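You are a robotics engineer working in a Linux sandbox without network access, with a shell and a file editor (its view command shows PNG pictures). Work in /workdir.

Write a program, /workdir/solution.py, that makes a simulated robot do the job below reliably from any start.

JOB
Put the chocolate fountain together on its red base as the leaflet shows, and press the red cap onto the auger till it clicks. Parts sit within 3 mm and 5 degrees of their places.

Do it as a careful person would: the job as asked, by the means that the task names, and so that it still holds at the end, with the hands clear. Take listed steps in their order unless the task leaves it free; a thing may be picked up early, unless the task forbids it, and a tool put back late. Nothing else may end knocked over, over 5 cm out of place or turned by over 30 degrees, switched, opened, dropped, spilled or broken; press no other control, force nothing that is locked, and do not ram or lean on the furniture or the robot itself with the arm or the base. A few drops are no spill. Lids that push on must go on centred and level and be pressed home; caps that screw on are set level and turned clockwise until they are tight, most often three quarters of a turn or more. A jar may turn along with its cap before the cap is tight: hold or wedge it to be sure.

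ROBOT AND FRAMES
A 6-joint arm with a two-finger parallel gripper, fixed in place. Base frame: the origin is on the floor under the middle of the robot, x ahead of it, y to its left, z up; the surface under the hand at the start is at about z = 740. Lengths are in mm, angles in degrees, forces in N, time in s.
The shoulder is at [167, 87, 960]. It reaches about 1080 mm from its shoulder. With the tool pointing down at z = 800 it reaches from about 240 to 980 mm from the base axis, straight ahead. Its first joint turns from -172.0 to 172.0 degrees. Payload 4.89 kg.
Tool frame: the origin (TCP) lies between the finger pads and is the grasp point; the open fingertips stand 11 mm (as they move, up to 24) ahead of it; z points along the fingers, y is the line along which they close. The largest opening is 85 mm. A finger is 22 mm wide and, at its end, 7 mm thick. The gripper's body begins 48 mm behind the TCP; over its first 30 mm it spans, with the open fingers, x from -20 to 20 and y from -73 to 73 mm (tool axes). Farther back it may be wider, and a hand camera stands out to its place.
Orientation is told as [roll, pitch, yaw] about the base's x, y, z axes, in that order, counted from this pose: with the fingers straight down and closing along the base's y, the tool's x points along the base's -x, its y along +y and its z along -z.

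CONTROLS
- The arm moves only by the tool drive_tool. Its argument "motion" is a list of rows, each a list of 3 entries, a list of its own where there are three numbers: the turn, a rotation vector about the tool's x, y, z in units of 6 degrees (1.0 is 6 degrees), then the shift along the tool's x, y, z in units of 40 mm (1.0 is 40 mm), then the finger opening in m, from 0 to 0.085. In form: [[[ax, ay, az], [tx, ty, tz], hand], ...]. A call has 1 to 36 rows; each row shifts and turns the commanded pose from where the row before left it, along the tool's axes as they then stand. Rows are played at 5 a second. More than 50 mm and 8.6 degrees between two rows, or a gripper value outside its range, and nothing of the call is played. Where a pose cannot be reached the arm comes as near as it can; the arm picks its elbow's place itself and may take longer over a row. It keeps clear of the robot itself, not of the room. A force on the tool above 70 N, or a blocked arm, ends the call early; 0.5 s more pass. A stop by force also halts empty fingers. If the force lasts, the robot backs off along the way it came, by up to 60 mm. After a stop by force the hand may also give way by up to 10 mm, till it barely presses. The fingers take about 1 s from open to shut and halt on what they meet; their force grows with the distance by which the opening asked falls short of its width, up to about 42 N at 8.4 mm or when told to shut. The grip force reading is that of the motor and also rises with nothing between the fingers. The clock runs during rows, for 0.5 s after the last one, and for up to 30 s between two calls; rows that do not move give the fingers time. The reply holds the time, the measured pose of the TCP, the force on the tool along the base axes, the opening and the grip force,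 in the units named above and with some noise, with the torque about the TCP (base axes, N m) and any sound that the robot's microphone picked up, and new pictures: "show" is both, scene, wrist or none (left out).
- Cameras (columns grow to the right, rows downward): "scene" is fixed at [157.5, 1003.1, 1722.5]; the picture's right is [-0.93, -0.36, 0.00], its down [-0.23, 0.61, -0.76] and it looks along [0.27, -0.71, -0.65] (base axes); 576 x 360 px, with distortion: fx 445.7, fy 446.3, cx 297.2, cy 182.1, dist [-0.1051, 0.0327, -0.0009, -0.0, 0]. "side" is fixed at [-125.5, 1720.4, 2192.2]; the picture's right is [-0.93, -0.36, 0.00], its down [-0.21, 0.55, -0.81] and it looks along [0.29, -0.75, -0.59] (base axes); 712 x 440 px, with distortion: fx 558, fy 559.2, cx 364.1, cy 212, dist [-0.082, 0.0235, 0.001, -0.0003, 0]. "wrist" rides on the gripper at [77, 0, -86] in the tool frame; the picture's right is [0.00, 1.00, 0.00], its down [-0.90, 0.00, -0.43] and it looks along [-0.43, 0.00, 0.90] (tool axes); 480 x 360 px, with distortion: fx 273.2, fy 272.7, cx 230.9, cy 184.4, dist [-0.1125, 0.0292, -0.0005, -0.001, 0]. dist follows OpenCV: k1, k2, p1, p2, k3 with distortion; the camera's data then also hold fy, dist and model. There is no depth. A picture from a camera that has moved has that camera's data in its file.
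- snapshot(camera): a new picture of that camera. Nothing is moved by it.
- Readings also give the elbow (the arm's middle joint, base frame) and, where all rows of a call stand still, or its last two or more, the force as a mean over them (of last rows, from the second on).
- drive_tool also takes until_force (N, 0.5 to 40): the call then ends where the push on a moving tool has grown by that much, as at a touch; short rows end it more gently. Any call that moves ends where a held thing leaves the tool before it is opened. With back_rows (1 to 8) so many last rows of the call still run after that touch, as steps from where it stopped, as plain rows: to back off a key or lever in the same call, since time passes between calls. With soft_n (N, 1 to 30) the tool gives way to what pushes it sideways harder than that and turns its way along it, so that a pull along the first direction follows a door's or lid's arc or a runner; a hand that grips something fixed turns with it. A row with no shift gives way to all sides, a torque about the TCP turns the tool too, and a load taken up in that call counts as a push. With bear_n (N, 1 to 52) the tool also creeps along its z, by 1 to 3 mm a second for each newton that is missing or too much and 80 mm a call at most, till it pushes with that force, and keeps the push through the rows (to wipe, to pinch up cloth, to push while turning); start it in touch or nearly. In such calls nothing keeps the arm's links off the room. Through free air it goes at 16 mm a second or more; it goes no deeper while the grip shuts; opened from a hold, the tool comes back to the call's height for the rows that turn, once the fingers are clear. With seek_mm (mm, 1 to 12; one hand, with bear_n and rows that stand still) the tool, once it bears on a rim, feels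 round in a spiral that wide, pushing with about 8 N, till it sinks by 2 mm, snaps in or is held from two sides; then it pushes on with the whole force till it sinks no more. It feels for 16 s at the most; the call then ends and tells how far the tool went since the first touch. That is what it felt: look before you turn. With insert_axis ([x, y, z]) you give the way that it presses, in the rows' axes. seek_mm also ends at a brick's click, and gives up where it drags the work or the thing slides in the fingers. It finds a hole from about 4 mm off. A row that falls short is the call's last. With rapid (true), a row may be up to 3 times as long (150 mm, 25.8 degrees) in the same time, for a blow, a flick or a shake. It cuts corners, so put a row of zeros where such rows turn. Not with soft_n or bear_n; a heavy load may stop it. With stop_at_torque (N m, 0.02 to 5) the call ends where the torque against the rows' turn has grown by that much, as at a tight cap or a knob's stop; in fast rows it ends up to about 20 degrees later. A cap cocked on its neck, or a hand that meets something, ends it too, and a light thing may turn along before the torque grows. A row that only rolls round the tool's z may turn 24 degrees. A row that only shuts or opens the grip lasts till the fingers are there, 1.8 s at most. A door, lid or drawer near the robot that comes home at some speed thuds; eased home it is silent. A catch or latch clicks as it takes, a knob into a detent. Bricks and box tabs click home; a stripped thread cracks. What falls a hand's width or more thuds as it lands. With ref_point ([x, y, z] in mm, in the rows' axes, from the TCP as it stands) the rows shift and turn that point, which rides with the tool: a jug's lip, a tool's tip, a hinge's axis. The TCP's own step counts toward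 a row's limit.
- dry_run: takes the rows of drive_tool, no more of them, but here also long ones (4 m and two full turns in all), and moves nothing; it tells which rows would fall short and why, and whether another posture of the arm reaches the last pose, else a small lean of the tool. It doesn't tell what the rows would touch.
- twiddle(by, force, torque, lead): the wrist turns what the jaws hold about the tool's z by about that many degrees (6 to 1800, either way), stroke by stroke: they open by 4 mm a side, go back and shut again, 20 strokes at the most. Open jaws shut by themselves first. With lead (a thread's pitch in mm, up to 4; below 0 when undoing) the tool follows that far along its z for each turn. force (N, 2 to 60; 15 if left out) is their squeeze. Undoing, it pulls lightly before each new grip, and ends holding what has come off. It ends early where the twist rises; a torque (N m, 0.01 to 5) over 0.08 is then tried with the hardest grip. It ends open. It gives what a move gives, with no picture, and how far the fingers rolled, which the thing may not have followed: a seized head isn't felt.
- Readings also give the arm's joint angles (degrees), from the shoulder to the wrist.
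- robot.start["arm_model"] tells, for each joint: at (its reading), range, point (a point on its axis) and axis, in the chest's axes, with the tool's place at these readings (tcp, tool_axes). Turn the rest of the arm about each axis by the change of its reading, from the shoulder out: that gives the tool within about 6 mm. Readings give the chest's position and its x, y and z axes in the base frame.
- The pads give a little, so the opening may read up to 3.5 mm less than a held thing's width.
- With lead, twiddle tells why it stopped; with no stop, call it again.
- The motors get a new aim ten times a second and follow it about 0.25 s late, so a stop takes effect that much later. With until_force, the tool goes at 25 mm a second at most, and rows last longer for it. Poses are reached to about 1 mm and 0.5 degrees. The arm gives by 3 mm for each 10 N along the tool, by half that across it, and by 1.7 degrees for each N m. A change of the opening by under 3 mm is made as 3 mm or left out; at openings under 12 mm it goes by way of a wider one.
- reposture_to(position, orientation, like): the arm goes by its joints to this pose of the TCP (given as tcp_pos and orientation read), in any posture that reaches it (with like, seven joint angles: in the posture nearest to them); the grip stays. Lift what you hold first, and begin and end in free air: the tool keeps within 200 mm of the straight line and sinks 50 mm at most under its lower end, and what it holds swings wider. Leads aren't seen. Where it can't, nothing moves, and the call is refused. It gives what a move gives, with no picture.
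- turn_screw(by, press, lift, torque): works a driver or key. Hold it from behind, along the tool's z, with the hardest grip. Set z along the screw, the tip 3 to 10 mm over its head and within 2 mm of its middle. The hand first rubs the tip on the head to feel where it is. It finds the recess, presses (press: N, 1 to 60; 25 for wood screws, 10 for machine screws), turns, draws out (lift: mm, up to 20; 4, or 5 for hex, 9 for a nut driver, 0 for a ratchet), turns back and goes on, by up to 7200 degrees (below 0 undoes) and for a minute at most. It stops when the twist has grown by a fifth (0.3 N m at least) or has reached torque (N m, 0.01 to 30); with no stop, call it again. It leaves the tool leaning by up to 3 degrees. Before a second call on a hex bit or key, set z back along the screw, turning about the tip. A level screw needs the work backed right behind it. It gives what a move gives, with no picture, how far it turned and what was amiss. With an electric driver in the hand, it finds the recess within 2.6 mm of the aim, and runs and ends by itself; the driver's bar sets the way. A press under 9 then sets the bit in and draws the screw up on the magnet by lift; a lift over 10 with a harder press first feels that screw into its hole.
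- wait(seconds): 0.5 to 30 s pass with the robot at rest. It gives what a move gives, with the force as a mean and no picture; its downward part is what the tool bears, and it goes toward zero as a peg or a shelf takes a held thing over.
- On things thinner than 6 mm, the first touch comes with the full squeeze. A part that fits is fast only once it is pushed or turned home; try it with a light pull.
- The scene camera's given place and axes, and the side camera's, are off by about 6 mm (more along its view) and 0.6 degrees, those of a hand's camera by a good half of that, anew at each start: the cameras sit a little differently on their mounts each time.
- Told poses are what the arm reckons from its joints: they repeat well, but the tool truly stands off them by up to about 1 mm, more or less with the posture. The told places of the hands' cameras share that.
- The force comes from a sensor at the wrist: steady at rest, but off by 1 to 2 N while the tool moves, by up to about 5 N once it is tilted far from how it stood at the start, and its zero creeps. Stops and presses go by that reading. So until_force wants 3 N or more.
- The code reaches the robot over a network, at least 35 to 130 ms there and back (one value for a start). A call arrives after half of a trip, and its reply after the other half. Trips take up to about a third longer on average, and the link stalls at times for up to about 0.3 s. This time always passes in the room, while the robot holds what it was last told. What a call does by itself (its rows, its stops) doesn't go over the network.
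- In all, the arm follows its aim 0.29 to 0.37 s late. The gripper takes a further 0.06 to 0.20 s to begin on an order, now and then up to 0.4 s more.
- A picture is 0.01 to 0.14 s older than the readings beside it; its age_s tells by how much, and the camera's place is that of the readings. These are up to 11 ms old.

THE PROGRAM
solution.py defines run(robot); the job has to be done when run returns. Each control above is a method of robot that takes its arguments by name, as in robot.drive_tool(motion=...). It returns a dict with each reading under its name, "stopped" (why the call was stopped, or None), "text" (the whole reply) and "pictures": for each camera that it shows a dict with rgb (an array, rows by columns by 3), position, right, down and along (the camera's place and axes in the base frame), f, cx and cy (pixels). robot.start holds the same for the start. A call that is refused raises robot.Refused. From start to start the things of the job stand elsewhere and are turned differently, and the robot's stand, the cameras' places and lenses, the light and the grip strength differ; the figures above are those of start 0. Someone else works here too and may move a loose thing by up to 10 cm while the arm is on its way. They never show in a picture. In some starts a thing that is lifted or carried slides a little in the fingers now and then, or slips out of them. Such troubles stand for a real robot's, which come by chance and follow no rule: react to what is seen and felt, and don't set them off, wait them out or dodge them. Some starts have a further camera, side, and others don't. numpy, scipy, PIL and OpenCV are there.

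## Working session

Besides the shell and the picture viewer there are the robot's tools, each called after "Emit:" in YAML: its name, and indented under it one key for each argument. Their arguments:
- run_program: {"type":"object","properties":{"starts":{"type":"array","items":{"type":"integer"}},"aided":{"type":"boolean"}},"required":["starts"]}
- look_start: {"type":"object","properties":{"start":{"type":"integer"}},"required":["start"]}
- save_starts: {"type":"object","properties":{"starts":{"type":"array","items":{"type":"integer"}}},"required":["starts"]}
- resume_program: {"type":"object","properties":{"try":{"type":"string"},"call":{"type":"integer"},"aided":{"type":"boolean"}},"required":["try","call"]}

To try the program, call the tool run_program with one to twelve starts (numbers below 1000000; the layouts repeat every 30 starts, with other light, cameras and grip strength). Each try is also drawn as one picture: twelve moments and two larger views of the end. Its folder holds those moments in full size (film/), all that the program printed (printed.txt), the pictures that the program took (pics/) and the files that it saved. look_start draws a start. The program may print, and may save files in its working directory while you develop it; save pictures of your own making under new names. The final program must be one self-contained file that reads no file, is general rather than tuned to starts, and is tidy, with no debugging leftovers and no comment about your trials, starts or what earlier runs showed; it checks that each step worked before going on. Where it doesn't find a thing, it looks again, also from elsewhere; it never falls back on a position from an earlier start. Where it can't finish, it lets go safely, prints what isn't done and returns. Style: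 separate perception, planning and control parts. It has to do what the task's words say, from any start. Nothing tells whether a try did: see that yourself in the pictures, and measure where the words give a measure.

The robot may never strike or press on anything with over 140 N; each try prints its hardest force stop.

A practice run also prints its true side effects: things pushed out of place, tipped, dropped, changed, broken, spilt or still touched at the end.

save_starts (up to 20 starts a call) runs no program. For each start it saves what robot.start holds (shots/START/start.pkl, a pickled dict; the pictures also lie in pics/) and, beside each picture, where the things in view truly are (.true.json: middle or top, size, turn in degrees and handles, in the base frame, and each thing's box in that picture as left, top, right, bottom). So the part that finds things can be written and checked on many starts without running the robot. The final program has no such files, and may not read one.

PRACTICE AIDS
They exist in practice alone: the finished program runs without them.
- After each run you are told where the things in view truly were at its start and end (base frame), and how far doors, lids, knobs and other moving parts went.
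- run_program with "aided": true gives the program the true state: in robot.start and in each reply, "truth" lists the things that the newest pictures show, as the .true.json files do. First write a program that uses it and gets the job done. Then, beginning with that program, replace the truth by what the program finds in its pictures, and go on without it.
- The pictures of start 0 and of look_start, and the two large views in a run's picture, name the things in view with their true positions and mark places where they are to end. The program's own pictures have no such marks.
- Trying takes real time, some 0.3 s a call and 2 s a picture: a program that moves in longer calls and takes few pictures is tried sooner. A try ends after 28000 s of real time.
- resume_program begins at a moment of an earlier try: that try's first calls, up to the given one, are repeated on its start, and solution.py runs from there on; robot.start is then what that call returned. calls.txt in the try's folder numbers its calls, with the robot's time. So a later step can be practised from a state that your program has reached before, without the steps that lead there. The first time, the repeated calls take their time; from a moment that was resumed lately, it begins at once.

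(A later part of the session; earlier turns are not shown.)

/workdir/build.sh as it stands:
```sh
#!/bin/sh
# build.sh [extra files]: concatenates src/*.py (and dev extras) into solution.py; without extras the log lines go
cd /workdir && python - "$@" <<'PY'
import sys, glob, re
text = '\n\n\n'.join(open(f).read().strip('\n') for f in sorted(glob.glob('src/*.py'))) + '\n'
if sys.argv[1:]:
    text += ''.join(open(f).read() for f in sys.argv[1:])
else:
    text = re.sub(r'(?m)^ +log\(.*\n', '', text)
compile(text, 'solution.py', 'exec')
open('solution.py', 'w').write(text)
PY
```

```bash
cd /workdir && cat src/50_job.py
```

```text
class Pilot:
    """Takes the hand, and what it holds, about by clear ways."""

    def __init__(self, arm, scene, planner):
        self.arm, self.scene, self.planner, self.grip = arm, scene, planner, None

    @property
    def obstacles(self):
        return self.scene.things(self.grip.part) if self.grip else self.scene.things()

    def route_to(self, tool, opening=None):
        load, width = (self.grip.load, self.grip.width) if self.grip else (None, opening or self.arm.opening)
        return self.planner.route(self.arm.aim, tool, width, self.obstacles, load)

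    def look_from(self, path):
        if path is None:
            raise Setback("there is no clear way for the arm")
        view = self.arm.look(path)
        if view is None:
            raise Setback("the arm was stopped on its way")
        return view

    def look_at(self, target, way, distance, spin=0, body=None):
        """A picture of the target, if possible from a place where no other thing hides the body."""
        if self.planner.clearance(self.arm.aim, FULL_OPENING, self.obstacles) > 8:
            self.arm.opening = FULL_OPENING
        others = [thing for thing in self.obstacles if body and np.hypot(*(thing.middle - body.middle)[:2]) > 15]
        for blockers in (others, []):
            for tool in self.planner.viewpoints(target, way, distance, self.obstacles, spin):
                eye = origin_of(tool @ self.arm.mount.pose)
                if not any(thing.hides(body.point(body.shape.height)[None], eye)[0] for thing in blockers):
                    path = self.route_to(tool)
                    if path:
                        return self.look_from(path)
        raise Setback("there is no place to look from")


# ======================================================================================
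# The job: looking
# ======================================================================================

WORK_AREAS = ((700, 100), (620, -200), (620, 380), (480, 100))
# Looks at the board: the place on it, and the bearing and slant of the camera from there.
OVERVIEW = tuple((ahead, side * aside, 180, 14) for ahead, side in ((-70, 1), (110, -1)) for aside in (-290, 0, 290))
WIDE_VIEW = ((-200, -430, 135, 25), (-200, -140, 90, 25), (-200, 140, 270, 25), (-200, 430, 225, 25),
             (140, 480, 240, 25), (160, 160, 120, 35), (160, -160, 240, 35), (140, -480, 120, 25))
OUTSKIRTS = ((-130, -560, 90, 30), (-330, -300, 30, 30), (-330, 0, 0, 30), (-330, 300, 330, 30), (-130, 560, 270, 30))
# Looks at the base: the bearing and slant of the camera, and the twist of the hand.
CALIBRATION_LOOKS = ((180, 30, 0), (110, 25, 70), (30, 12, 135), (0, 0, 0), (250, 28, -70), (200, 10, -135))


class Surveyor:
    """Takes the pictures by which the scene is learnt and kept up to date."""

    def __init__(self, pilot):
        self.pilot, self.scene = pilot, pilot.scene
        self.last_seen = {}    # where the parts were that have gone since
        self.misses = 0        # how many close looks in a row have not shown their part
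        self.stood = None      # where the base stood when it was last measured with care

    def overview(self, looks):
        board = self.scene.board.pose
        return [self.pilot.look_at(mapped(board, np.array([ahead, aside, 0])), axis_of(leaning(bearing, slant)), 420)
                for ahead, aside, bearing, slant in looks]

    def view_of(self, point, bearing, slant, distance, twist=0):
        """A picture of the point; a bearing of 180 puts the camera on the robot's side of it."""
        return self.pilot.look_at(point, axis_of(leaning(azimuth_of(point) + bearing, slant)), distance, twist)

    def views_round(self, point, bearings, slant, distance):
        return [self.view_of(point, bearing, slant, distance) for bearing in bearings]

    def close_views(self, body):
        """Two pictures from close by; after a miss they are taken from other sides."""
        home = heading(azimuth_of(body.middle) + (180, 130, 230)[self.misses % 3])
        if abs(body.axis[2]) < 0.3:
            ways = [Z + side * body.axis + 0.3 * home * bool(self.misses) for side in (0.7, -0.7)]
        else:
            middle = unit(Z + body.axis * np.sign(body.axis[2]) + 0.4 * home)
            ways = [middle + side * np.cross(Z, home) for side in (0.42, -0.42)]
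        ways.sort(key=lambda way: -way @ (origin_of(self.pilot.arm.aim) - body.middle))
        return [self.pilot.look_at(body.middle, unit(way), 150 + 1.2 * body.extent, body=body) for way in ways]

    def survey(self):
        """Find the board, the leaflet and the parts."""
        scene, views = self.scene, []
        for x, y in WORK_AREAS:
            views.append(self.view_of(np.array([x, y, TABLE_Z]), 180, 20, 560))
            if scene.find_board(views, (x, y)):
                break
        else:
            raise Setback("the board is not to be seen")
        views = []
        for looks in (OVERVIEW, WIDE_VIEW):
            if BASE not in scene.parts:
                views += self.overview(looks)
                scene.find_furniture(views)
                scene.search(BASE, views)
        if BASE not in scene.parts:
            raise Setback("the base is not to be seen")
        self.calibrate()
        scene.find_furniture(views)
        for part in SEARCH_ORDER:
            scene.search(part, views)
        if AUGER in scene.parts:
            scene.fixtures[PEG_SHAPE] = Body(PEG_SHAPE, scene.parts[AUGER].pose)
        if len(scene.parts) < len(ORDER):
            scene.update(views + self.overview(WIDE_VIEW))
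        scene.clutter = 0.0

    def calibrate(self):
        """Look at the base with the hand turned in many ways, and so learn how the camera sits."""
        scene, mount = self.scene, self.pilot.arm.mount
        base, told = scene.parts[BASE], mount.pose
        views = [self.view_of(base.point(60), bearing, slant, 270, twist)
                 for bearing, slant, twist in CALIBRATION_LOOKS]
        others = scene.things(BASE)
        rough = best_matches([base], views, lattice((9, 9, 9), 3.0), 3.0)
        base = fit(rough, views, others, reaches=(10, 8, 6, 4, 4, 3, 2, 2, 1.5, 1.5), calibrate=True)[0]
        supports = [support_in(view, base, others) for view in views]
        log('calibrated', origin_of(mount.pose), base.middle, angle_between(base.axis, Z), np.array(supports))
        log('MOUNT', mount.pose.tolist())
        if min(supports) < SEEN:
            mount.pose = told
            del scene.parts[BASE]
            raise Setback("the base did not keep still for the calibration")
        scene.parts[BASE], self.stood = base, base.middle
        scene.stand_upright()

    def lose(self, part, place):
        """Note that the part is no longer at the place where it was."""
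        self.last_seen.setdefault(part, place)
        if part is not BASE:
            del self.scene.parts[part]

    def inspect(self, part):
        """Measure the part from close by; gives the views."""
        if part not in self.scene.parts:
            self.misses += 2
            raise Setback(f"the {part.name} is not to be found")
        for _ in range(4):
            views = self.close_views(self.scene.parts[part])
            if self.scene.measure(part, views):
                self.misses = 0
                self.last_seen.pop(part, None)
                return views
            self.misses += 1
            if not self.scene.glimpse(part, views[-1]):
                self.scene.missed.append((part, self.scene.parts[part].middle))
                self.lose(part, self.scene.parts[part].middle)
                raise Setback(f"the {part.name} is not where it was")
        raise Setback(f"the {part.name} does not lie still")

    def inspect_base(self):
        views = self.inspect(BASE)
        self.scene.stand_upright()
        self.stood = self.scene.parts[BASE].middle
        return views

    def find_stack(self, views):
        """Find the fountain, which has been moved, in the views, and measure it from close by."""
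        scene, others = self.scene, self.scene.things(*self.scene.built)
        if not scene.pin_down_stack(views, others, MOVED_REACH) and scene.built == [BASE]:
            scene.search(BASE, views)
        scene.clutter = max(scene.clutter, scene.stack_top - BOARD_Z)
        if not scene.pin_down_stack(self.views_round(scene.stack[0].point(90), (90, 180, 270), 35, 330), others, 15):
            self.misses += 2
            raise Setback("the fountain is not to be found")
        self.stood = scene.parts[BASE].middle

    def take_stock(self):
        """Look over the table anew, and after repeated misses from more sides."""
        scene, views = self.scene, []
        scene.clutter = max((part.shape.height for part in ORDER if part not in scene.parts), default=0.0)
        for place in self.last_seen.values():
            views += self.views_round(np.array([*place[:2], BOARD_Z]), (120, 240), 20, 380)
        views += self.overview(OVERVIEW + WIDE_VIEW * (self.misses > 1) + OUTSKIRTS * (self.misses > 3))
        if (not scene.follow_stack(views, scene.things(*scene.built), reach=6, slack=2.5)
                or np.linalg.norm(scene.parts[BASE].middle - self.stood) > 5):
            self.find_stack(views)
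        if self.misses > 1:
            views += self.views_round(scene.stack[0].point(90), (90, 180, 270), 50, 330)
        scene.update(views)
        scene.clutter = 0.0
        scene.follow_stack(self.close_views(scene.stack[-1]), scene.things(*scene.built), reach=6)


# ======================================================================================
# The job: handling
# ======================================================================================

HOME = 2.0    # the gap over its place at which a part is down


class Fitter:
    """Takes the parts, and puts them on the fountain or back on the board."""

    def __init__(self, pilot, surveyor):
        self.pilot, self.surveyor = pilot, surveyor
        self.arm, self.scene, self.planner = pilot.arm, pilot.scene, pilot.planner

    @property
    def grip(self):
        return self.pilot.grip

    @property
    def holding(self):
        return abs(self.arm.width - self.grip.width) < 4

    @property
    def held(self):
        return self.grip.load.moved(self.arm.tool)

    def take(self, move, views):
        """Grip a part and lift it."""
        arm, scene, grip = self.arm, self.scene, move.grip
        planned, others = scene.parts[grip.part], scene.things(grip.part)
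        path = self.pilot.route_to(move.before, max(arm.opening, move.opening))
        arm.opening = move.opening
        view = self.pilot.look_from(path)
        body = fit([planned], [*views, view], others)[0]
        support = support_in(view, body, others)
        log('pre-grasp', support, body.middle - planned.middle, 'slant', grip.load.axis, move.cost)
        if support < min(0.8 * SEEN, 0.6 * planned.support):
            self.surveyor.lose(grip.part, planned.middle)
            raise Setback(f"the {grip.part.name} has moved")
        scene.parts[grip.part] = body
        tool = shift(body.middle - planned.middle) @ move.tool
        arm.touch(tool, GUARDED)
        if np.linalg.norm(origin_of(arm.tool - tool)) < 3:
            arm.set_fingers(0)
        if arm.opening or abs(arm.width - grip.width) > 3:
            self.planner.failed.append(tool)
            arm.set_fingers(move.opening)
            arm.drive([move.before], SLOW)
            raise Setback(f"the fingers did not close on the {grip.part.name}")
        self.pilot.grip = replace(grip, load=centred(body.moved(inverse(arm.tool)), grip.load), hung=-arm.tool[2, :3])
        if not arm.drive([shift(origin_of(move.after - move.tool)) @ arm.aim], SLOW):
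            raise Setback(f"the {grip.part.name} did not come up")

    def check_load(self, view):
        """See how the load sits in the fingers; tells whether the view shows that."""
        if not self.holding:
            raise Setback(f"the {self.grip.part.name} has slipped out")
        load = held_body(view, self.grip.load, self.grip.hung, self.pilot.obstacles)
        if load:
            log('load', load.middle - self.grip.load.middle, angle_between(load.axis, self.grip.load.axis))
            self.pilot.grip = replace(self.grip, load=load)
        return load is not None

    def tool_for(self, goal):
        """The tool pose, turned the least from the present one, that puts the load at goal."""
        load = self.grip.load.pose
        return aligned(self.arm.aim @ load, goal.axis, origin_of(goal.pose)) @ inverse(load)

    def release(self, body):
        """Let go of the load, which then stands as body."""
        arm, grip = self.arm, self.grip
        arm.set_fingers(grip.width + SCANT_ROOM)
        self.scene.parts[grip.part], self.pilot.grip = body, None
        if grip.by_skirt:
            arm.opening = 30.0
        arm.drive(withdrawal(grip, arm.aim), SLOW)

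    def set_down(self, goal):
        """Lower the load, which hangs over goal, until it stands, and let go of it."""
        self.check_load(self.pilot.look_from([]))
        tool = self.tool_for(goal)
        if not self.arm.drive([shift(max(self.held.middle[2] - goal.middle[2], HOVER) * Z) @ tool], SLOW):
            raise Setback("the arm was stopped on its way")
        self.arm.touch(shift(-np.clip(self.planner.headroom(tool, self.grip.width), 5, 12) * Z) @ tool, GUARDED)
        body = replace(self.held, shape=self.grip.part.shape)
        if self.grip.part.skirt and body.axis[2] > 0:
            body = toppled(body)
        self.release(body.moved(shift((lowest_point(goal) - lowest_point(body)) * Z)))

    def carry_to(self, goals):
        """Set the load down at the first of the goals that it can be brought to."""
        for goal in goals:
            move = self.planner.leaving(self.grip, goal, LIFT * Z)
            path = move and self.pilot.route_to(move.before)
            if path:
                self.pilot.look_from(path)
                return self.set_down(goal)
        raise Setback(f"there is no place for the {self.grip.part.name}")

    def free_hand(self):
        """Put back what is still held, or note where it has slipped out."""
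        self.arm.drive(rest=3)
        part = self.grip.part
        if not self.holding:
            log('DROPPED at', self.held.middle)
            self.surveyor.lose(part, self.held.middle)
            self.pilot.grip = None
        elif part is BASE:
            self.set_down(self.scene.parts[BASE])
        else:
            home = self.scene.parts[part]
            stood_free = self.scene.misfit(part)[0] > BASIN_SHAPE.radius and home.axis[2] > 0.9
            self.carry_to([*([home] if stood_free else []), *self.planner.resting_places(part, part.rests)])

    def let_go(self):
        """As a last resort, lower the load where it is until it rests on something, and open the fingers."""
        self.arm.touch(shift((TABLE_Z - self.held.skin[:, 2].min()) * Z) @ self.arm.aim, GUARDED)
        self.release(self.held)

    def confirm_stack(self, view, hover):
        """Check that the fountain is under the load, with a look from farther off if need be."""
        if self.scene.follow_stack([view], [self.held], slack=1.8):
            return
        paths = map(self.pilot.route_to, self.planner.vantage_points(view, hover, self.grip.load))
        view = self.pilot.look_from(next(filter(None, paths), None))
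        if not self.scene.follow_stack([view], [self.held], reach=6, slack=1.8):
            self.scene.pin_down_stack([view], [self.held], MOVED_REACH)
            raise Setback("the fountain is not where it was")

    def line_up(self):
        """Bring the load over its place on the fountain."""
        part = self.grip.part
        for attempt in range(4):
            goal = self.scene.place_of(part)
            rise = goal.axis * (part.entry + HOVER)
            move = self.planner.leaving(self.grip, goal, rise)
            if move is None:
                raise Setback(f"the {part.name} can't be put on as it is held")
            view = self.pilot.look_from(self.pilot.route_to(move.before))
            if not self.check_load(view):
                raise Setback(f"the {part.name} has turned in the fingers")
            if attempt == 0:
                self.confirm_stack(view, move.before)
            hover = shift(rise) @ self.tool_for(self.scene.place_of(part))
            off = inverse(self.arm.aim) @ hover
            log('hover', move.cost, origin_of(off), rotation_of(off))
            if np.linalg.norm(origin_of(off)) < 8 and np.linalg.norm(rotation_of(off)) < 4:
                self.arm.drive([hover], SLOW)
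                return
        raise Setback(f"the {part.name} keeps slipping")

    def lower(self):
        """Lower the load down the fountain's axis; tells whether it got to its place."""
        arm, part = self.arm, self.grip.part
        goal = self.scene.place_of(part)

        def gap():
            return (origin_of(self.held.pose) - origin_of(goal.pose)) @ goal.axis

        def push(force):
            met = arm.touch(shift(-(gap() + 5 + force / 2) * goal.axis) @ arm.aim, GUARDED, force)
            log('gap', gap(), met)
            return met and self.holding

        if not push(TOUCH) or gap() > HOME and not push(2 * TOUCH):
            return False
        if gap() > part.guided:
            self.check_load(self.pilot.look_from([]))
        if gap() > part.guided:
            arm.feel(-goal.axis)
            return push(TOUCH) and gap() < part.guided
        return True

    def put_on(self):
        """Put the load on the fountain; if it slips out on its way down, it may well fall into its place."""
        part = self.grip.part
        for _ in range(3):
            self.line_up()
            hover, self.arm.clicked = self.arm.aim, False
            if self.lower() or not self.holding:
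                return self.release(self.scene.place_of(part))
            self.arm.drive([hover], SLOW)
        raise Setback(f"the {part.name} does not go on")

    def press_cap(self):
        """Press on the cap with the shut fingertips, harder and harder, until it clicks."""
        arm, cap = self.arm, self.scene.parts[CAP]
        top = cap.point(CAP_SHAPE.height + fingertip(0))
        tool = aligned(turn(azimuth_of(top) * Z) @ TOOL_DOWN, -cap.axis, top)
        path = self.pilot.route_to(backed_off(tool, 30))
        arm.opening = 0
        if not self.scene.follow_stack([self.pilot.look_from(path)], [], slack=np.inf):
            raise Setback("the fountain is not where it was")
        if arm.touch(backed_off(tool, -8), CREEP):
            for force in (15, 25, 35, 44, 52):
                if not arm.clicked:
                    arm.drive(rest=8, bear_n=force)
        arm.drive([backed_off(tool, 60)], SLOW)
        if not arm.clicked:
            raise Setback("the cap has not clicked")


# ======================================================================================
# The job: its steps
# ======================================================================================

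SETBACKS = 9    # after so many in one step the job is given up
ROUNDS = 14     # and after so many goes at one step
TROUBLES = (Setback, ArithmeticError, LookupError, ValueError, cv2.error)    # what has a step begun anew


class Job:
    def __init__(self, robot):
        self.arm, self.scene = Arm(robot), Scene()
        self.planner = Planner(robot.start, self.scene, self.arm.mount)
        self.pilot = Pilot(self.arm, self.scene, self.planner)
        self.surveyor = Surveyor(self.pilot)
        self.fitter = Fitter(self.pilot, self.surveyor)
        self.surveyed = self.in_doubt = self.checked = False
        self.nudges = 0

    def survey(self):
        self.surveyor.survey()
        self.surveyed = True

    def level_base(self):
        """Stand the base, which is perched on the board's edge, firmly on the board."""
        views = self.surveyor.inspect_base()
        goal = self.planner.firm_place()
        move = goal and self.planner.taking(next(side_grips(BASE)), HOVER * Z)
        self.nudges += 1
        if move:
            log('LEVEL', origin_of(goal.pose), self.scene.inset(origin_of(self.scene.parts[BASE].pose)), self.scene.inset(origin_of(goal.pose)))
            self.fitter.take(move, views)
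            self.fitter.set_down(goal)
            self.surveyor.inspect_base()

    def install(self):
        """Look at the next part: count it in if it is in its place, else bring it there."""
        scene, part = self.scene, self.scene.next_part
        views = self.surveyor.inspect(part)
        log('misfit', part.name, np.array(scene.misfit(part)))
        if scene.is_seated(part):
            return scene.add_to_stack(part)
        move, goal = self.planner.fetching(part)
        if not move:
            raise Setback(f"the {part.name} is out of the fingers' reach")
        self.fitter.take(move, views)
        if goal:
            log('LAY OUT', goal.middle, goal.axis)
            self.fitter.carry_to([goal])
        else:
            self.fitter.put_on()

    def check(self):
        """See that the fountain stands with the cap on it, and take the hand away."""
        self.surveyor.misses = 0
        views = self.surveyor.close_views(self.scene.parts[CAP])
        if not (self.scene.measure(CAP, views) and self.scene.is_seated(CAP)):
            self.scene.built.pop()
            raise Setback("the cap is not in its place")
        log('final', np.array(self.scene.misfit(CAP)))
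        self.surveyor.view_of(self.scene.parts[CAP].middle, 180, 20, 320)
        self.checked = True

    def next_step(self):
        """What is to be done next, in words and as a function; None when the job is done."""
        part = self.scene.next_part
        if not self.surveyed:
            return "finding the parts", self.survey
        if part is BASIN and self.nudges < 3 and self.planner.firm_place():
            return "standing the base level", self.level_base
        if part:
            return f"putting on the {part.name}", self.install
        if not self.arm.clicked:
            return "pressing the cap home", self.fitter.press_cap
        return None if self.checked else ("checking the fountain", self.check)

    def recover(self):
        """After a setback: get the hand free, and see how things stand."""
        if self.pilot.grip:
            self.fitter.free_hand()
        if self.surveyed:
            self.surveyor.take_stock()
        self.in_doubt = False

    def give_up(self, task, reason):
        """Let go safely, and tell what is left."""
        for way_out in (self.fitter.free_hand, self.fitter.let_go):
            with suppress(*TROUBLES):
                if self.pilot.grip:
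                    way_out()
        left = [part.name for part in ORDER if part not in self.scene.built]
        print(f"Not done: gave up {task}, as {reason}. Not in place: {', '.join(left) or 'nothing'}.",
              "" if self.arm.clicked and not left else "The cap is not pressed home.")

    def run(self):
        rounds, setbacks, reasons = Counter(), Counter(), {}
        while step := self.next_step():
            task, work = step
            if rounds[task] == ROUNDS or setbacks[task] == SETBACKS:
                return self.give_up(task, reasons.get(task, "it does not stay so"))
            try:
                if self.in_doubt:
                    self.recover()
                else:
                    rounds[task] += 1
                    work()
            except TROUBLES as setback:
                log('SETBACK', setback, '' if isinstance(setback, Setback) else __import__('traceback').format_exc())
                self.in_doubt, reasons[task] = True, setback
                setbacks[task] += 1
        print("The fountain is put together, and its cap has clicked home.")


def run(robot):
    Job(robot).run()
```

```bash
cd /workdir && ./build.sh dev/debug.py && python dev/lint.py; cat dev/par.sh; cat dev/t_survey.py; cat dev/slipper.py; cat dev/debug.py
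```

```text
missing attrs set()
unused set()
long lines [1981, 1987]
#!/bin/sh
# par.sh script args: runs halves 0 and 1 in parallel
export OMP_NUM_THREADS=1 OPENBLAS_NUM_THREADS=1; s=$1; shift
python $s 0 "$@" > /tmp/b0.txt 2>&1 & python $s 1 "$@" > /tmp/b1.txt 2>&1; wait; cat /tmp/b0.txt /tmp/b1.txt
exec(open('/workdir/dev/kit.py').read())
def log(*a): global LAST; LAST=a[2]
R={}
for d in sorted(glob.glob('/workdir/runs/01[1-4]_start*')): R[int(d.split('start')[1])%30]=d.split('/')[-1]
for s in [x for x in sorted(R) if len(sys.argv)<3 or str(x) in sys.argv[2:]][int(sys.argv[1])::2]:
    d=R[s]; ns=looks(d,'search base',6)[0][0]; m=run_mount(d)
    r=pickle.load(open(f'/workdir/runs/{d}/p{ns[0]:03d}.pkl','rb')); w=r['pictures']['wrist']
    tool=frame(Rotation.from_euler('xyz',r['orientation'],degrees=True).as_matrix(),r['tcp_pos'])@TOOL_DOWN
    m0=Mount(inverse(tool)@frame(Rotation.from_matrix(np.array([w['right'],w['down'],w['along']]).T).as_matrix(),w['position']))
    V=[rload(d,n,m0) for n in ns]; T={}
    for v in V: T.update(v.truth)
    sc=Scene(); t0=time.time(); sc.find_board(V,np.array(T['dark draining board']['centre'])); sc.find_furniture(V)
    out=f'{s:2d}'
    for p in (BASE,)+SEARCH_ORDER:
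        sc.search(p,V); k=[k for k in KEY if KEY[k] is p][0]; t=T[TN[k]]; b=sc.parts.get(p)
        if p is BASE:
            m0.pose=m.pose; sc.find_board(V,sc.board.middle); sc.find_furniture(V)
            if b: sc.parts[p]=fit([b],V,sc.things(p))[0]
        e=np.linalg.norm(b.middle-t['centre']) if b else 999
        ok=e<(9 if p is BASE else 5) and abs(angle_between(b.axis,Z)-t['tilt'])<12
        far=[]
        out+=f' {k} {b.support if b else 0:.2f}'+('' if ok else f' BAD({e:.0f},{t["tilt"]})')+(f'<{far[0][1]:.2f}>' if far else '')
    print(out,'%.0fs'%(time.time()-t0),flush=True)


# dev only: lets a part go near the fountain, to try the recovery
_line_up = Fitter.line_up
_SLIPS = {0: {AUGER: 45, CAP: 12}, 1: {TOWER: 25, CROWN: 35}, 2: {BASIN: 35, CAP: 40}, 3: {LARGE_TIER: 22, CROWN: 14},
          4: {MIDDLE_TIER: 45, CAP: 22}, 5: {SMALL_TIER: 16, CAP: 70}, 6: {AUGER: 15, CROWN: 65}, 7: {TOWER: 60, SMALL_TIER: 55},
          8: {LARGE_TIER: 70, CAP: 7}, 9: {BASIN: 75, MIDDLE_TIER: 15}}
def _slip_line_up(self):
    if not hasattr(self, 'slips'):
        base = self.scene.parts[BASE].middle
        k = min(_LAYOUTS, key=lambda k: np.hypot(*(np.array(_LAYOUTS[k]) - base[:2])))
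        self.slips = dict(_SLIPS[k])
    part = self.grip.part
    if part in self.slips:
        r = self.slips.pop(part)
        goal = self.scene.place_of(part)
        move = self.planner.leaving(self.grip, goal, goal.axis * (part.entry + HOVER))
        way = unit((self.held.middle - goal.middle) * (1, 1, 0))
        self.pilot.look_from(self.pilot.route_to(shift(r * way) @ move.before))
        log('SLIP', part.name, r)
        self.arm.set_fingers(self.grip.width + 25); self.arm.set_fingers(0)
        raise Setback('provoked')
    return _line_up(self)
Fitter.line_up = _slip_line_up
_LAYOUTS = {0: (510, 83), 1: (633, 59), 2: (681, 62), 3: (570, 131), 4: (713, 273), 5: (596, 296), 6: (659, 33), 7: (553, 44), 8: (657, 108), 9: (779, 218)}


import pickle, time
np.set_printoptions(precision=2, suppress=True, linewidth=200)
_n = [0, 0]
_TRUTH = {}
def log(*a):
    _n[1] += a[0] == 'SETBACK'
    open('log.txt', 'a').write(' '.join(str(round(x, 2)) if isinstance(x, float) else str(x) for x in a) + '\n')
_STD = ('text','truth','pictures','t','tcp_pos','orientation','force','torque','grip_width','grasp_force','joint angles','elbow','chest position','chest axes','mean force','stopped')
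class Spy:
    def __init__(self, robot): self.robot, self.start, self.Refused = robot, robot.start, robot.Refused
    def __getattr__(self, name):
        def call(**k):
            d = getattr(self.robot, name)(**k); _n[0] += 1
            ex = {a: b for a, b in d.items() if a not in _STD and not a.startswith('joints allow') and not a.startswith('stopped')}
            opt = {a: b for a, b in k.items() if a not in ('motion', 'show')}
            log('   #%d' % _n[0], d.get('t'), len(k.get('motion', ())), opt or '', d.get('tcp_pos'), d.get('orientation'), 'F', d.get('force'), 'w', d.get('grip_width'), (d.get('stopped') or '')[:110], ex or '')
            for t in d.get('truth') or (): _TRUTH[t['name']] = t
            if d.get('pictures'):
                pickle.dump({a: b for a, b in d.items() if a != 'text'}, open('p%03d.pkl' % _n[0], 'wb'))
            if d.get('t', 0) > 1300 or _n[1] > 11: raise SystemError('dev limit')
            return d
        return call

_run = run
def run(robot):
    import traceback
    t0 = time.process_time()
    try: _run(Spy(robot))
    except Exception: log(traceback.format_exc()); print(traceback.format_exc()[-400:])
    log('cpu', time.process_time() - t0)
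```

```bash
cd /workdir && timeout 560 dev/par.sh dev/t_survey.py 2 3 4 10 11 17 19 22 23 28
```

```text
 2 base 0.60 basin 0.80 lt 0.49 mt 0.59 st 0.54 cr 0.53 au 0.63 cap 0.53 tw 0.48 31s
 4 base 0.70 basin 0.70 lt 0.53 mt 0.48 st 0.46 cr 0.47 au 0.44 cap 0.34 tw 0.35 31s
11 base 0.71 basin 0.71 lt 0.55 mt 0.56 st 0.51 cr 0.48 au 0.40 cap 0.26 tw 0.38 29s
19 base 0.63 basin 0.74 lt 0.53 BAD(6,7) mt 0.54 st 0.49 cr 0.48 au 0.51 cap 0.47 tw 0.48 29s
23 base 0.69 basin 0.73 lt 0.52 mt 0.45 st 0.48 cr 0.45 au 0.49 cap 0.52 tw 0.41 30s
 3 base 0.64 basin 0.45 lt 0.38 BAD(6,0) mt 0.31 BAD(6,0) st 0.37 cr 0.31 au 0.32 cap 0.22 tw 0.23 29s
10 base 0.59 basin 0.69 lt 0.43 mt 0.41 st 0.47 cr 0.42 au 0.47 cap 0.35 tw 0.34 30s
17 base 0.63 basin 0.67 lt 0.48 mt 0.42 st 0.42 cr 0.40 au 0.33 cap 0.31 tw 0.35 29s
22 base 0.52 basin 0.77 lt 0.53 mt 0.54 st 0.52 cr 0.52 au 0.55 cap 0.41 tw 0.49 31s
28 base 0.52 basin 0.64 lt 0.47 mt 0.47 st 0.50 cr 0.49 au 0.54 cap 0.42 tw 0.41 31s
```

```bash
cd /workdir && cp -r src /tmp/src_026 && ./build.sh dev/debug.py dev/slipper.py
```

```text
(no output)
```

Emit:
run_program:
  starts: [518,510,511,513,516,517,519]
  aided: true

```text
start 518: the program ran to its end; ended at 740 s after 200 calls; force stops 0; side effects: none; picture: runs/026_start518/film.png
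truly, at the start (base frame, mm): fountain base middle [553.0, 44.0, 793.0], turned -72.0 degrees; fountain basin middle [561.0, 305.0, 767.0], turned 177.0 degrees; auger middle [755.0, 160.0, 825.0], turned -91.0 degrees; fountain tower middle [707.0, 242.0, 820.0], turned 179.0 degrees; large tier middle [532.0, -326.0, 761.0], turned 95.0 degrees; middle tier middle [631.0, -116.0, 764.0], turned -168.0 degrees; small tier middle [687.0, -266.0, 764.0], turned 104.0 degrees; fountain crown middle [751.0, -136.0, 760.0], turned -110.0 degrees; auger cap middle [673.0, 125.0, 760.0], turned 175.0 degrees
truly, at the end (base frame, mm): fountain base middle [553.0, 44.0, 793.0], turned -72.0 degrees; fountain basin middle [554.0, 44.0, 829.0], turned 154.0 degrees; auger middle [553.0, 44.0, 895.0], turned -85.0 degrees; fountain tower middle [554.0, 45.0, 886.0], turned -156.0 degrees; large tier middle [554.0, 44.0, 872.0], turned 149.0 degrees; middle tier middle [554.0, 44.0, 900.0], turned -159.0 degrees; small tier middle [554.0, 44.0, 927.0], turned -175.0 degrees; fountain crown middle [554.0, 45.0, 960.0], turned -112.0 degrees; auger cap middle [553.0, 44.0, 974.0], turned 160.0 degrees
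The fountain is put together, and its cap has clicked home.

start 510: the program ran to its end; ended at 268 s after 64 calls; force stops 0; side effects: none; picture: runs/026_start510/film.png
truly, at the start (base frame, mm): fountain base middle [510.0, 83.0, 793.0], turned 91.0 degrees; fountain basin middle [502.0, 381.0, 767.0], turned 37.0 degrees; auger middle [704.0, 183.0, 825.0], turned -92.0 degrees; fountain tower middle [668.0, 241.0, 820.0], turned -96.0 degrees; large tier middle [554.0, -309.0, 764.0], turned -13.0 degrees; middle tier middle [539.0, -74.0, 764.0], turned 101.0 degrees; small tier middle [737.0, -321.0, 760.0], turned -131.0 degrees; fountain crown middle [735.0, 80.0, 760.0], turned 97.0 degrees; auger cap middle [729.0, -89.0, 760.0], turned -10.0 degrees
truly, at the end (base frame, mm): fountain base middle [510.0, 83.0, 793.0], turned 91.0 degrees; fountain basin middle [511.0, 83.0, 829.0], turned -8.0 degrees; auger middle [551.0, 104.0, 891.0], turned -67.0 degrees; fountain tower middle [668.0, 241.0, 820.0], turned -96.0 degrees; large tier middle [554.0, -309.0, 764.0], turned -13.0 degrees; middle tier middle [539.0, -74.0, 764.0], turned 101.0 degrees; small tier middle [737.0, -321.0, 760.0], turned -131.0 degrees; fountain crown middle [735.0, 80.0, 760.0], turned 97.0 degrees; auger cap middle [729.0, -87.0, 760.0], turned 82.0 degrees; dark draining board middle [605.0, 62.0, 754.0], turned -92.0 degrees; fountain leaflet middle [897.0, -12.0, 873.0], turned -92.0 degrees
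Not done: gave up putting on the auger, as there is no place for the auger. Not in place: auger, tower, large tier, middle tier, small tier, crown, cap. The cap is not pressed home.

start 511: the program ran to its end; ended at 726 s after 193 calls; force stops 0; side effects: none; picture: runs/026_start511/film.png
truly, at the start (base frame, mm): fountain base middle [633.0, 59.0, 793.0], turned -40.0 degrees; fountain basin middle [744.0, 407.0, 767.0], turned -48.0 degrees; auger middle [849.0, 171.0, 825.0], turned -92.0 degrees; fountain tower middle [850.0, 33.0, 820.0], turned 22.0 degrees; large tier middle [624.0, -314.0, 761.0], turned -80.0 degrees; middle tier middle [653.0, -152.0, 764.0], turned -7.0 degrees; small tier middle [893.0, -241.0, 762.0], turned -102.0 degrees; fountain crown middle [801.0, -167.0, 760.0], turned 176.0 degrees; auger cap middle [891.0, 180.0, 760.0], turned 147.0 degrees
truly, at the end (base frame, mm): fountain base middle [633.0, 59.0, 793.0], turned -40.0 degrees; fountain basin middle [634.0, 60.0, 829.0], turned -68.0 degrees; auger middle [634.0, 60.0, 895.0], turned -110.0 degrees; fountain tower middle [634.0, 60.0, 886.0], turned -13.0 degrees; large tier middle [634.0, 60.0, 872.0], turned -53.0 degrees; middle tier middle [633.0, 61.0, 900.0], turned 11.0 degrees; small tier middle [634.0, 60.0, 927.0], turned -115.0 degrees; fountain crown middle [633.0, 60.0, 960.0], turned 141.0 degrees; auger cap middle [634.0, 60.0, 974.0], turned 171.0 degrees
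The fountain is put together, and its cap has clicked home.

start 513: the program ran to its end; ended at 839 s after 218 calls; force stops 0; side effects: none; picture: runs/026_start513/film.png
truly, at the start (base frame, mm): fountain base middle [555.0, 145.0, 789.0], turned 94.0 degrees; fountain basin middle [768.0, 484.0, 767.0], turned -84.0 degrees; auger middle [800.0, 275.0, 825.0], turned -90.0 degrees; fountain tower middle [711.0, 289.0, 820.0], turned -47.0 degrees; large tier middle [619.0, -176.0, 764.0], turned 100.0 degrees; middle tier middle [684.0, -35.0, 764.0], turned 176.0 degrees; small tier middle [558.0, -4.0, 763.0], turned 90.0 degrees; fountain crown middle [813.0, 78.0, 760.0], turned 57.0 degrees; auger cap middle [834.0, 364.0, 760.0], turned -145.0 degrees
truly, at the end (base frame, mm): fountain base middle [598.0, 149.0, 792.0], turned 94.0 degrees; fountain basin middle [598.0, 149.0, 828.0], turned -99.0 degrees; auger middle [598.0, 149.0, 894.0], turned -99.0 degrees; fountain tower middle [597.0, 150.0, 885.0], turned -50.0 degrees; large tier middle [596.0, 150.0, 871.0], turned 134.0 degrees; middle tier middle [597.0, 150.0, 899.0], turned -176.0 degrees; small tier middle [597.0, 149.0, 926.0], turned 111.0 degrees; fountain crown middle [597.0, 149.0, 959.0], turned 122.0 degrees; auger cap middle [598.0, 149.0, 974.0], turned -34.0 degrees
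The fountain is put together, and its cap has clicked home.

start 516: the program ran to its end; ended at 842 s after 220 calls; force stops 0; side effects: none; picture: runs/026_start516/film.png
truly, at the start (base frame, mm): fountain base middle [596.0, 296.0, 793.0], turned 136.0 degrees; fountain basin middle [649.0, 542.0, 767.0], turned -59.0 degrees; auger middle [792.0, 313.0, 825.0], turned -88.0 degrees; fountain tower middle [782.0, 384.0, 820.0], turned -34.0 degrees; large tier middle [593.0, -160.0, 763.0], turned 11.0 degrees; middle tier middle [616.0, 12.0, 764.0], turned -53.0 degrees; small tier middle [769.0, -155.0, 764.0], turned -68.0 degrees; fountain crown middle [792.0, 209.0, 760.0], turned 1.0 degrees; auger cap middle [752.0, -5.0, 760.0], turned 134.0 degrees; dark draining board middle [701.0, 185.0, 754.0], turned -88.0 degrees
truly, at the end (base frame, mm): fountain base middle [596.0, 296.0, 793.0], turned 136.0 degrees; fountain basin middle [597.0, 295.0, 829.0], turned -78.0 degrees; auger middle [596.0, 296.0, 895.0], turned -141.0 degrees; fountain tower middle [597.0, 295.0, 886.0], turned -46.0 degrees; large tier middle [598.0, 295.0, 872.0], turned 35.0 degrees; middle tier middle [597.0, 295.0, 900.0], turned -20.0 degrees; small tier middle [597.0, 296.0, 927.0], turned 33.0 degrees; fountain crown middle [597.0, 295.0, 960.0], turned 1.0 degrees; auger cap middle [596.0, 296.0, 974.0], turned 14.0 degrees
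The fountain is put together, and its cap has clicked home.

start 517: the program ran to its end; ended at 706 s after 196 calls; force stops 0; side effects: none; picture: runs/026_start517/film.png
truly, at the start (base frame, mm): fountain base middle [659.0, 33.0, 793.0], turned -92.0 degrees; fountain basin middle [627.0, 256.0, 767.0], turned -170.0 degrees; auger middle [803.0, 154.0, 825.0], turned -92.0 degrees; fountain tower middle [806.0, 234.0, 820.0], turned -92.0 degrees; large tier middle [649.0, -316.0, 764.0], turned -103.0 degrees; middle tier middle [561.0, -122.0, 764.0], turned -22.0 degrees; small tier middle [775.0, -271.0, 764.0], turned -92.0 degrees; fountain crown middle [748.0, -172.0, 760.0], turned 94.0 degrees; auger cap middle [788.0, -4.0, 760.0], turned -149.0 degrees; dark draining board middle [704.0, 32.0, 754.0], turned -92.0 degrees; fountain leaflet middle [978.0, 26.0, 873.0], turned -90.0 degrees
truly, at the end (base frame, mm): fountain base middle [659.0, 33.0, 793.0], turned -92.0 degrees; fountain basin middle [659.0, 34.0, 829.0], turned 174.0 degrees; auger middle [660.0, 33.0, 895.0], turned -108.0 degrees; fountain tower middle [658.0, 34.0, 886.0], turned -103.0 degrees; large tier middle [659.0, 33.0, 872.0], turned -45.0 degrees; middle tier middle [658.0, 34.0, 900.0], turned 11.0 degrees; small tier middle [658.0, 33.0, 927.0], turned -60.0 degrees; fountain crown middle [658.0, 34.0, 960.0], turned -53.0 degrees; auger cap middle [660.0, 33.0, 974.0], turned -46.0 degrees
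The fountain is put together, and its cap has clicked home.

start 519: the program ran to its end; ended at 814 s after 227 calls; force stops 0; side effects: none; picture: runs/026_start519/film.png
truly, at the start (base frame, mm): fountain base middle [594.0, 216.0, 793.0], turned -58.0 degrees; fountain basin middle [619.0, 555.0, 767.0], turned 138.0 degrees; auger middle [823.0, 343.0, 825.0], turned -90.0 degrees; fountain tower middle [743.0, 347.0, 820.0], turned 17.0 degrees; large tier middle [640.0, -136.0, 764.0], turned 179.0 degrees; middle tier middle [622.0, 39.0, 764.0], turned -54.0 degrees; small tier middle [781.0, -75.0, 764.0], turned 19.0 degrees; fountain crown middle [751.0, 46.0, 760.0], turned 95.0 degrees; auger cap middle [858.0, 150.0, 760.0], turned 164.0 degrees
truly, at the end (base frame, mm): fountain base middle [634.0, 217.0, 792.0], turned -58.0 degrees; fountain basin middle [633.0, 217.0, 828.0], turned 117.0 degrees; auger middle [633.0, 217.0, 894.0], turned -91.0 degrees; fountain tower middle [633.0, 217.0, 885.0], turned 22.0 degrees; large tier middle [633.0, 216.0, 871.0], turned -161.0 degrees; middle tier middle [634.0, 217.0, 899.0], turned -12.0 degrees; small tier middle [634.0, 217.0, 926.0], turned -27.0 degrees; fountain crown middle [633.0, 217.0, 959.0], turned 115.0 degrees; auger cap middle [633.0, 217.0, 974.0], turned 144.0 degrees
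The fountain is put together, and its cap has clicked home.
```

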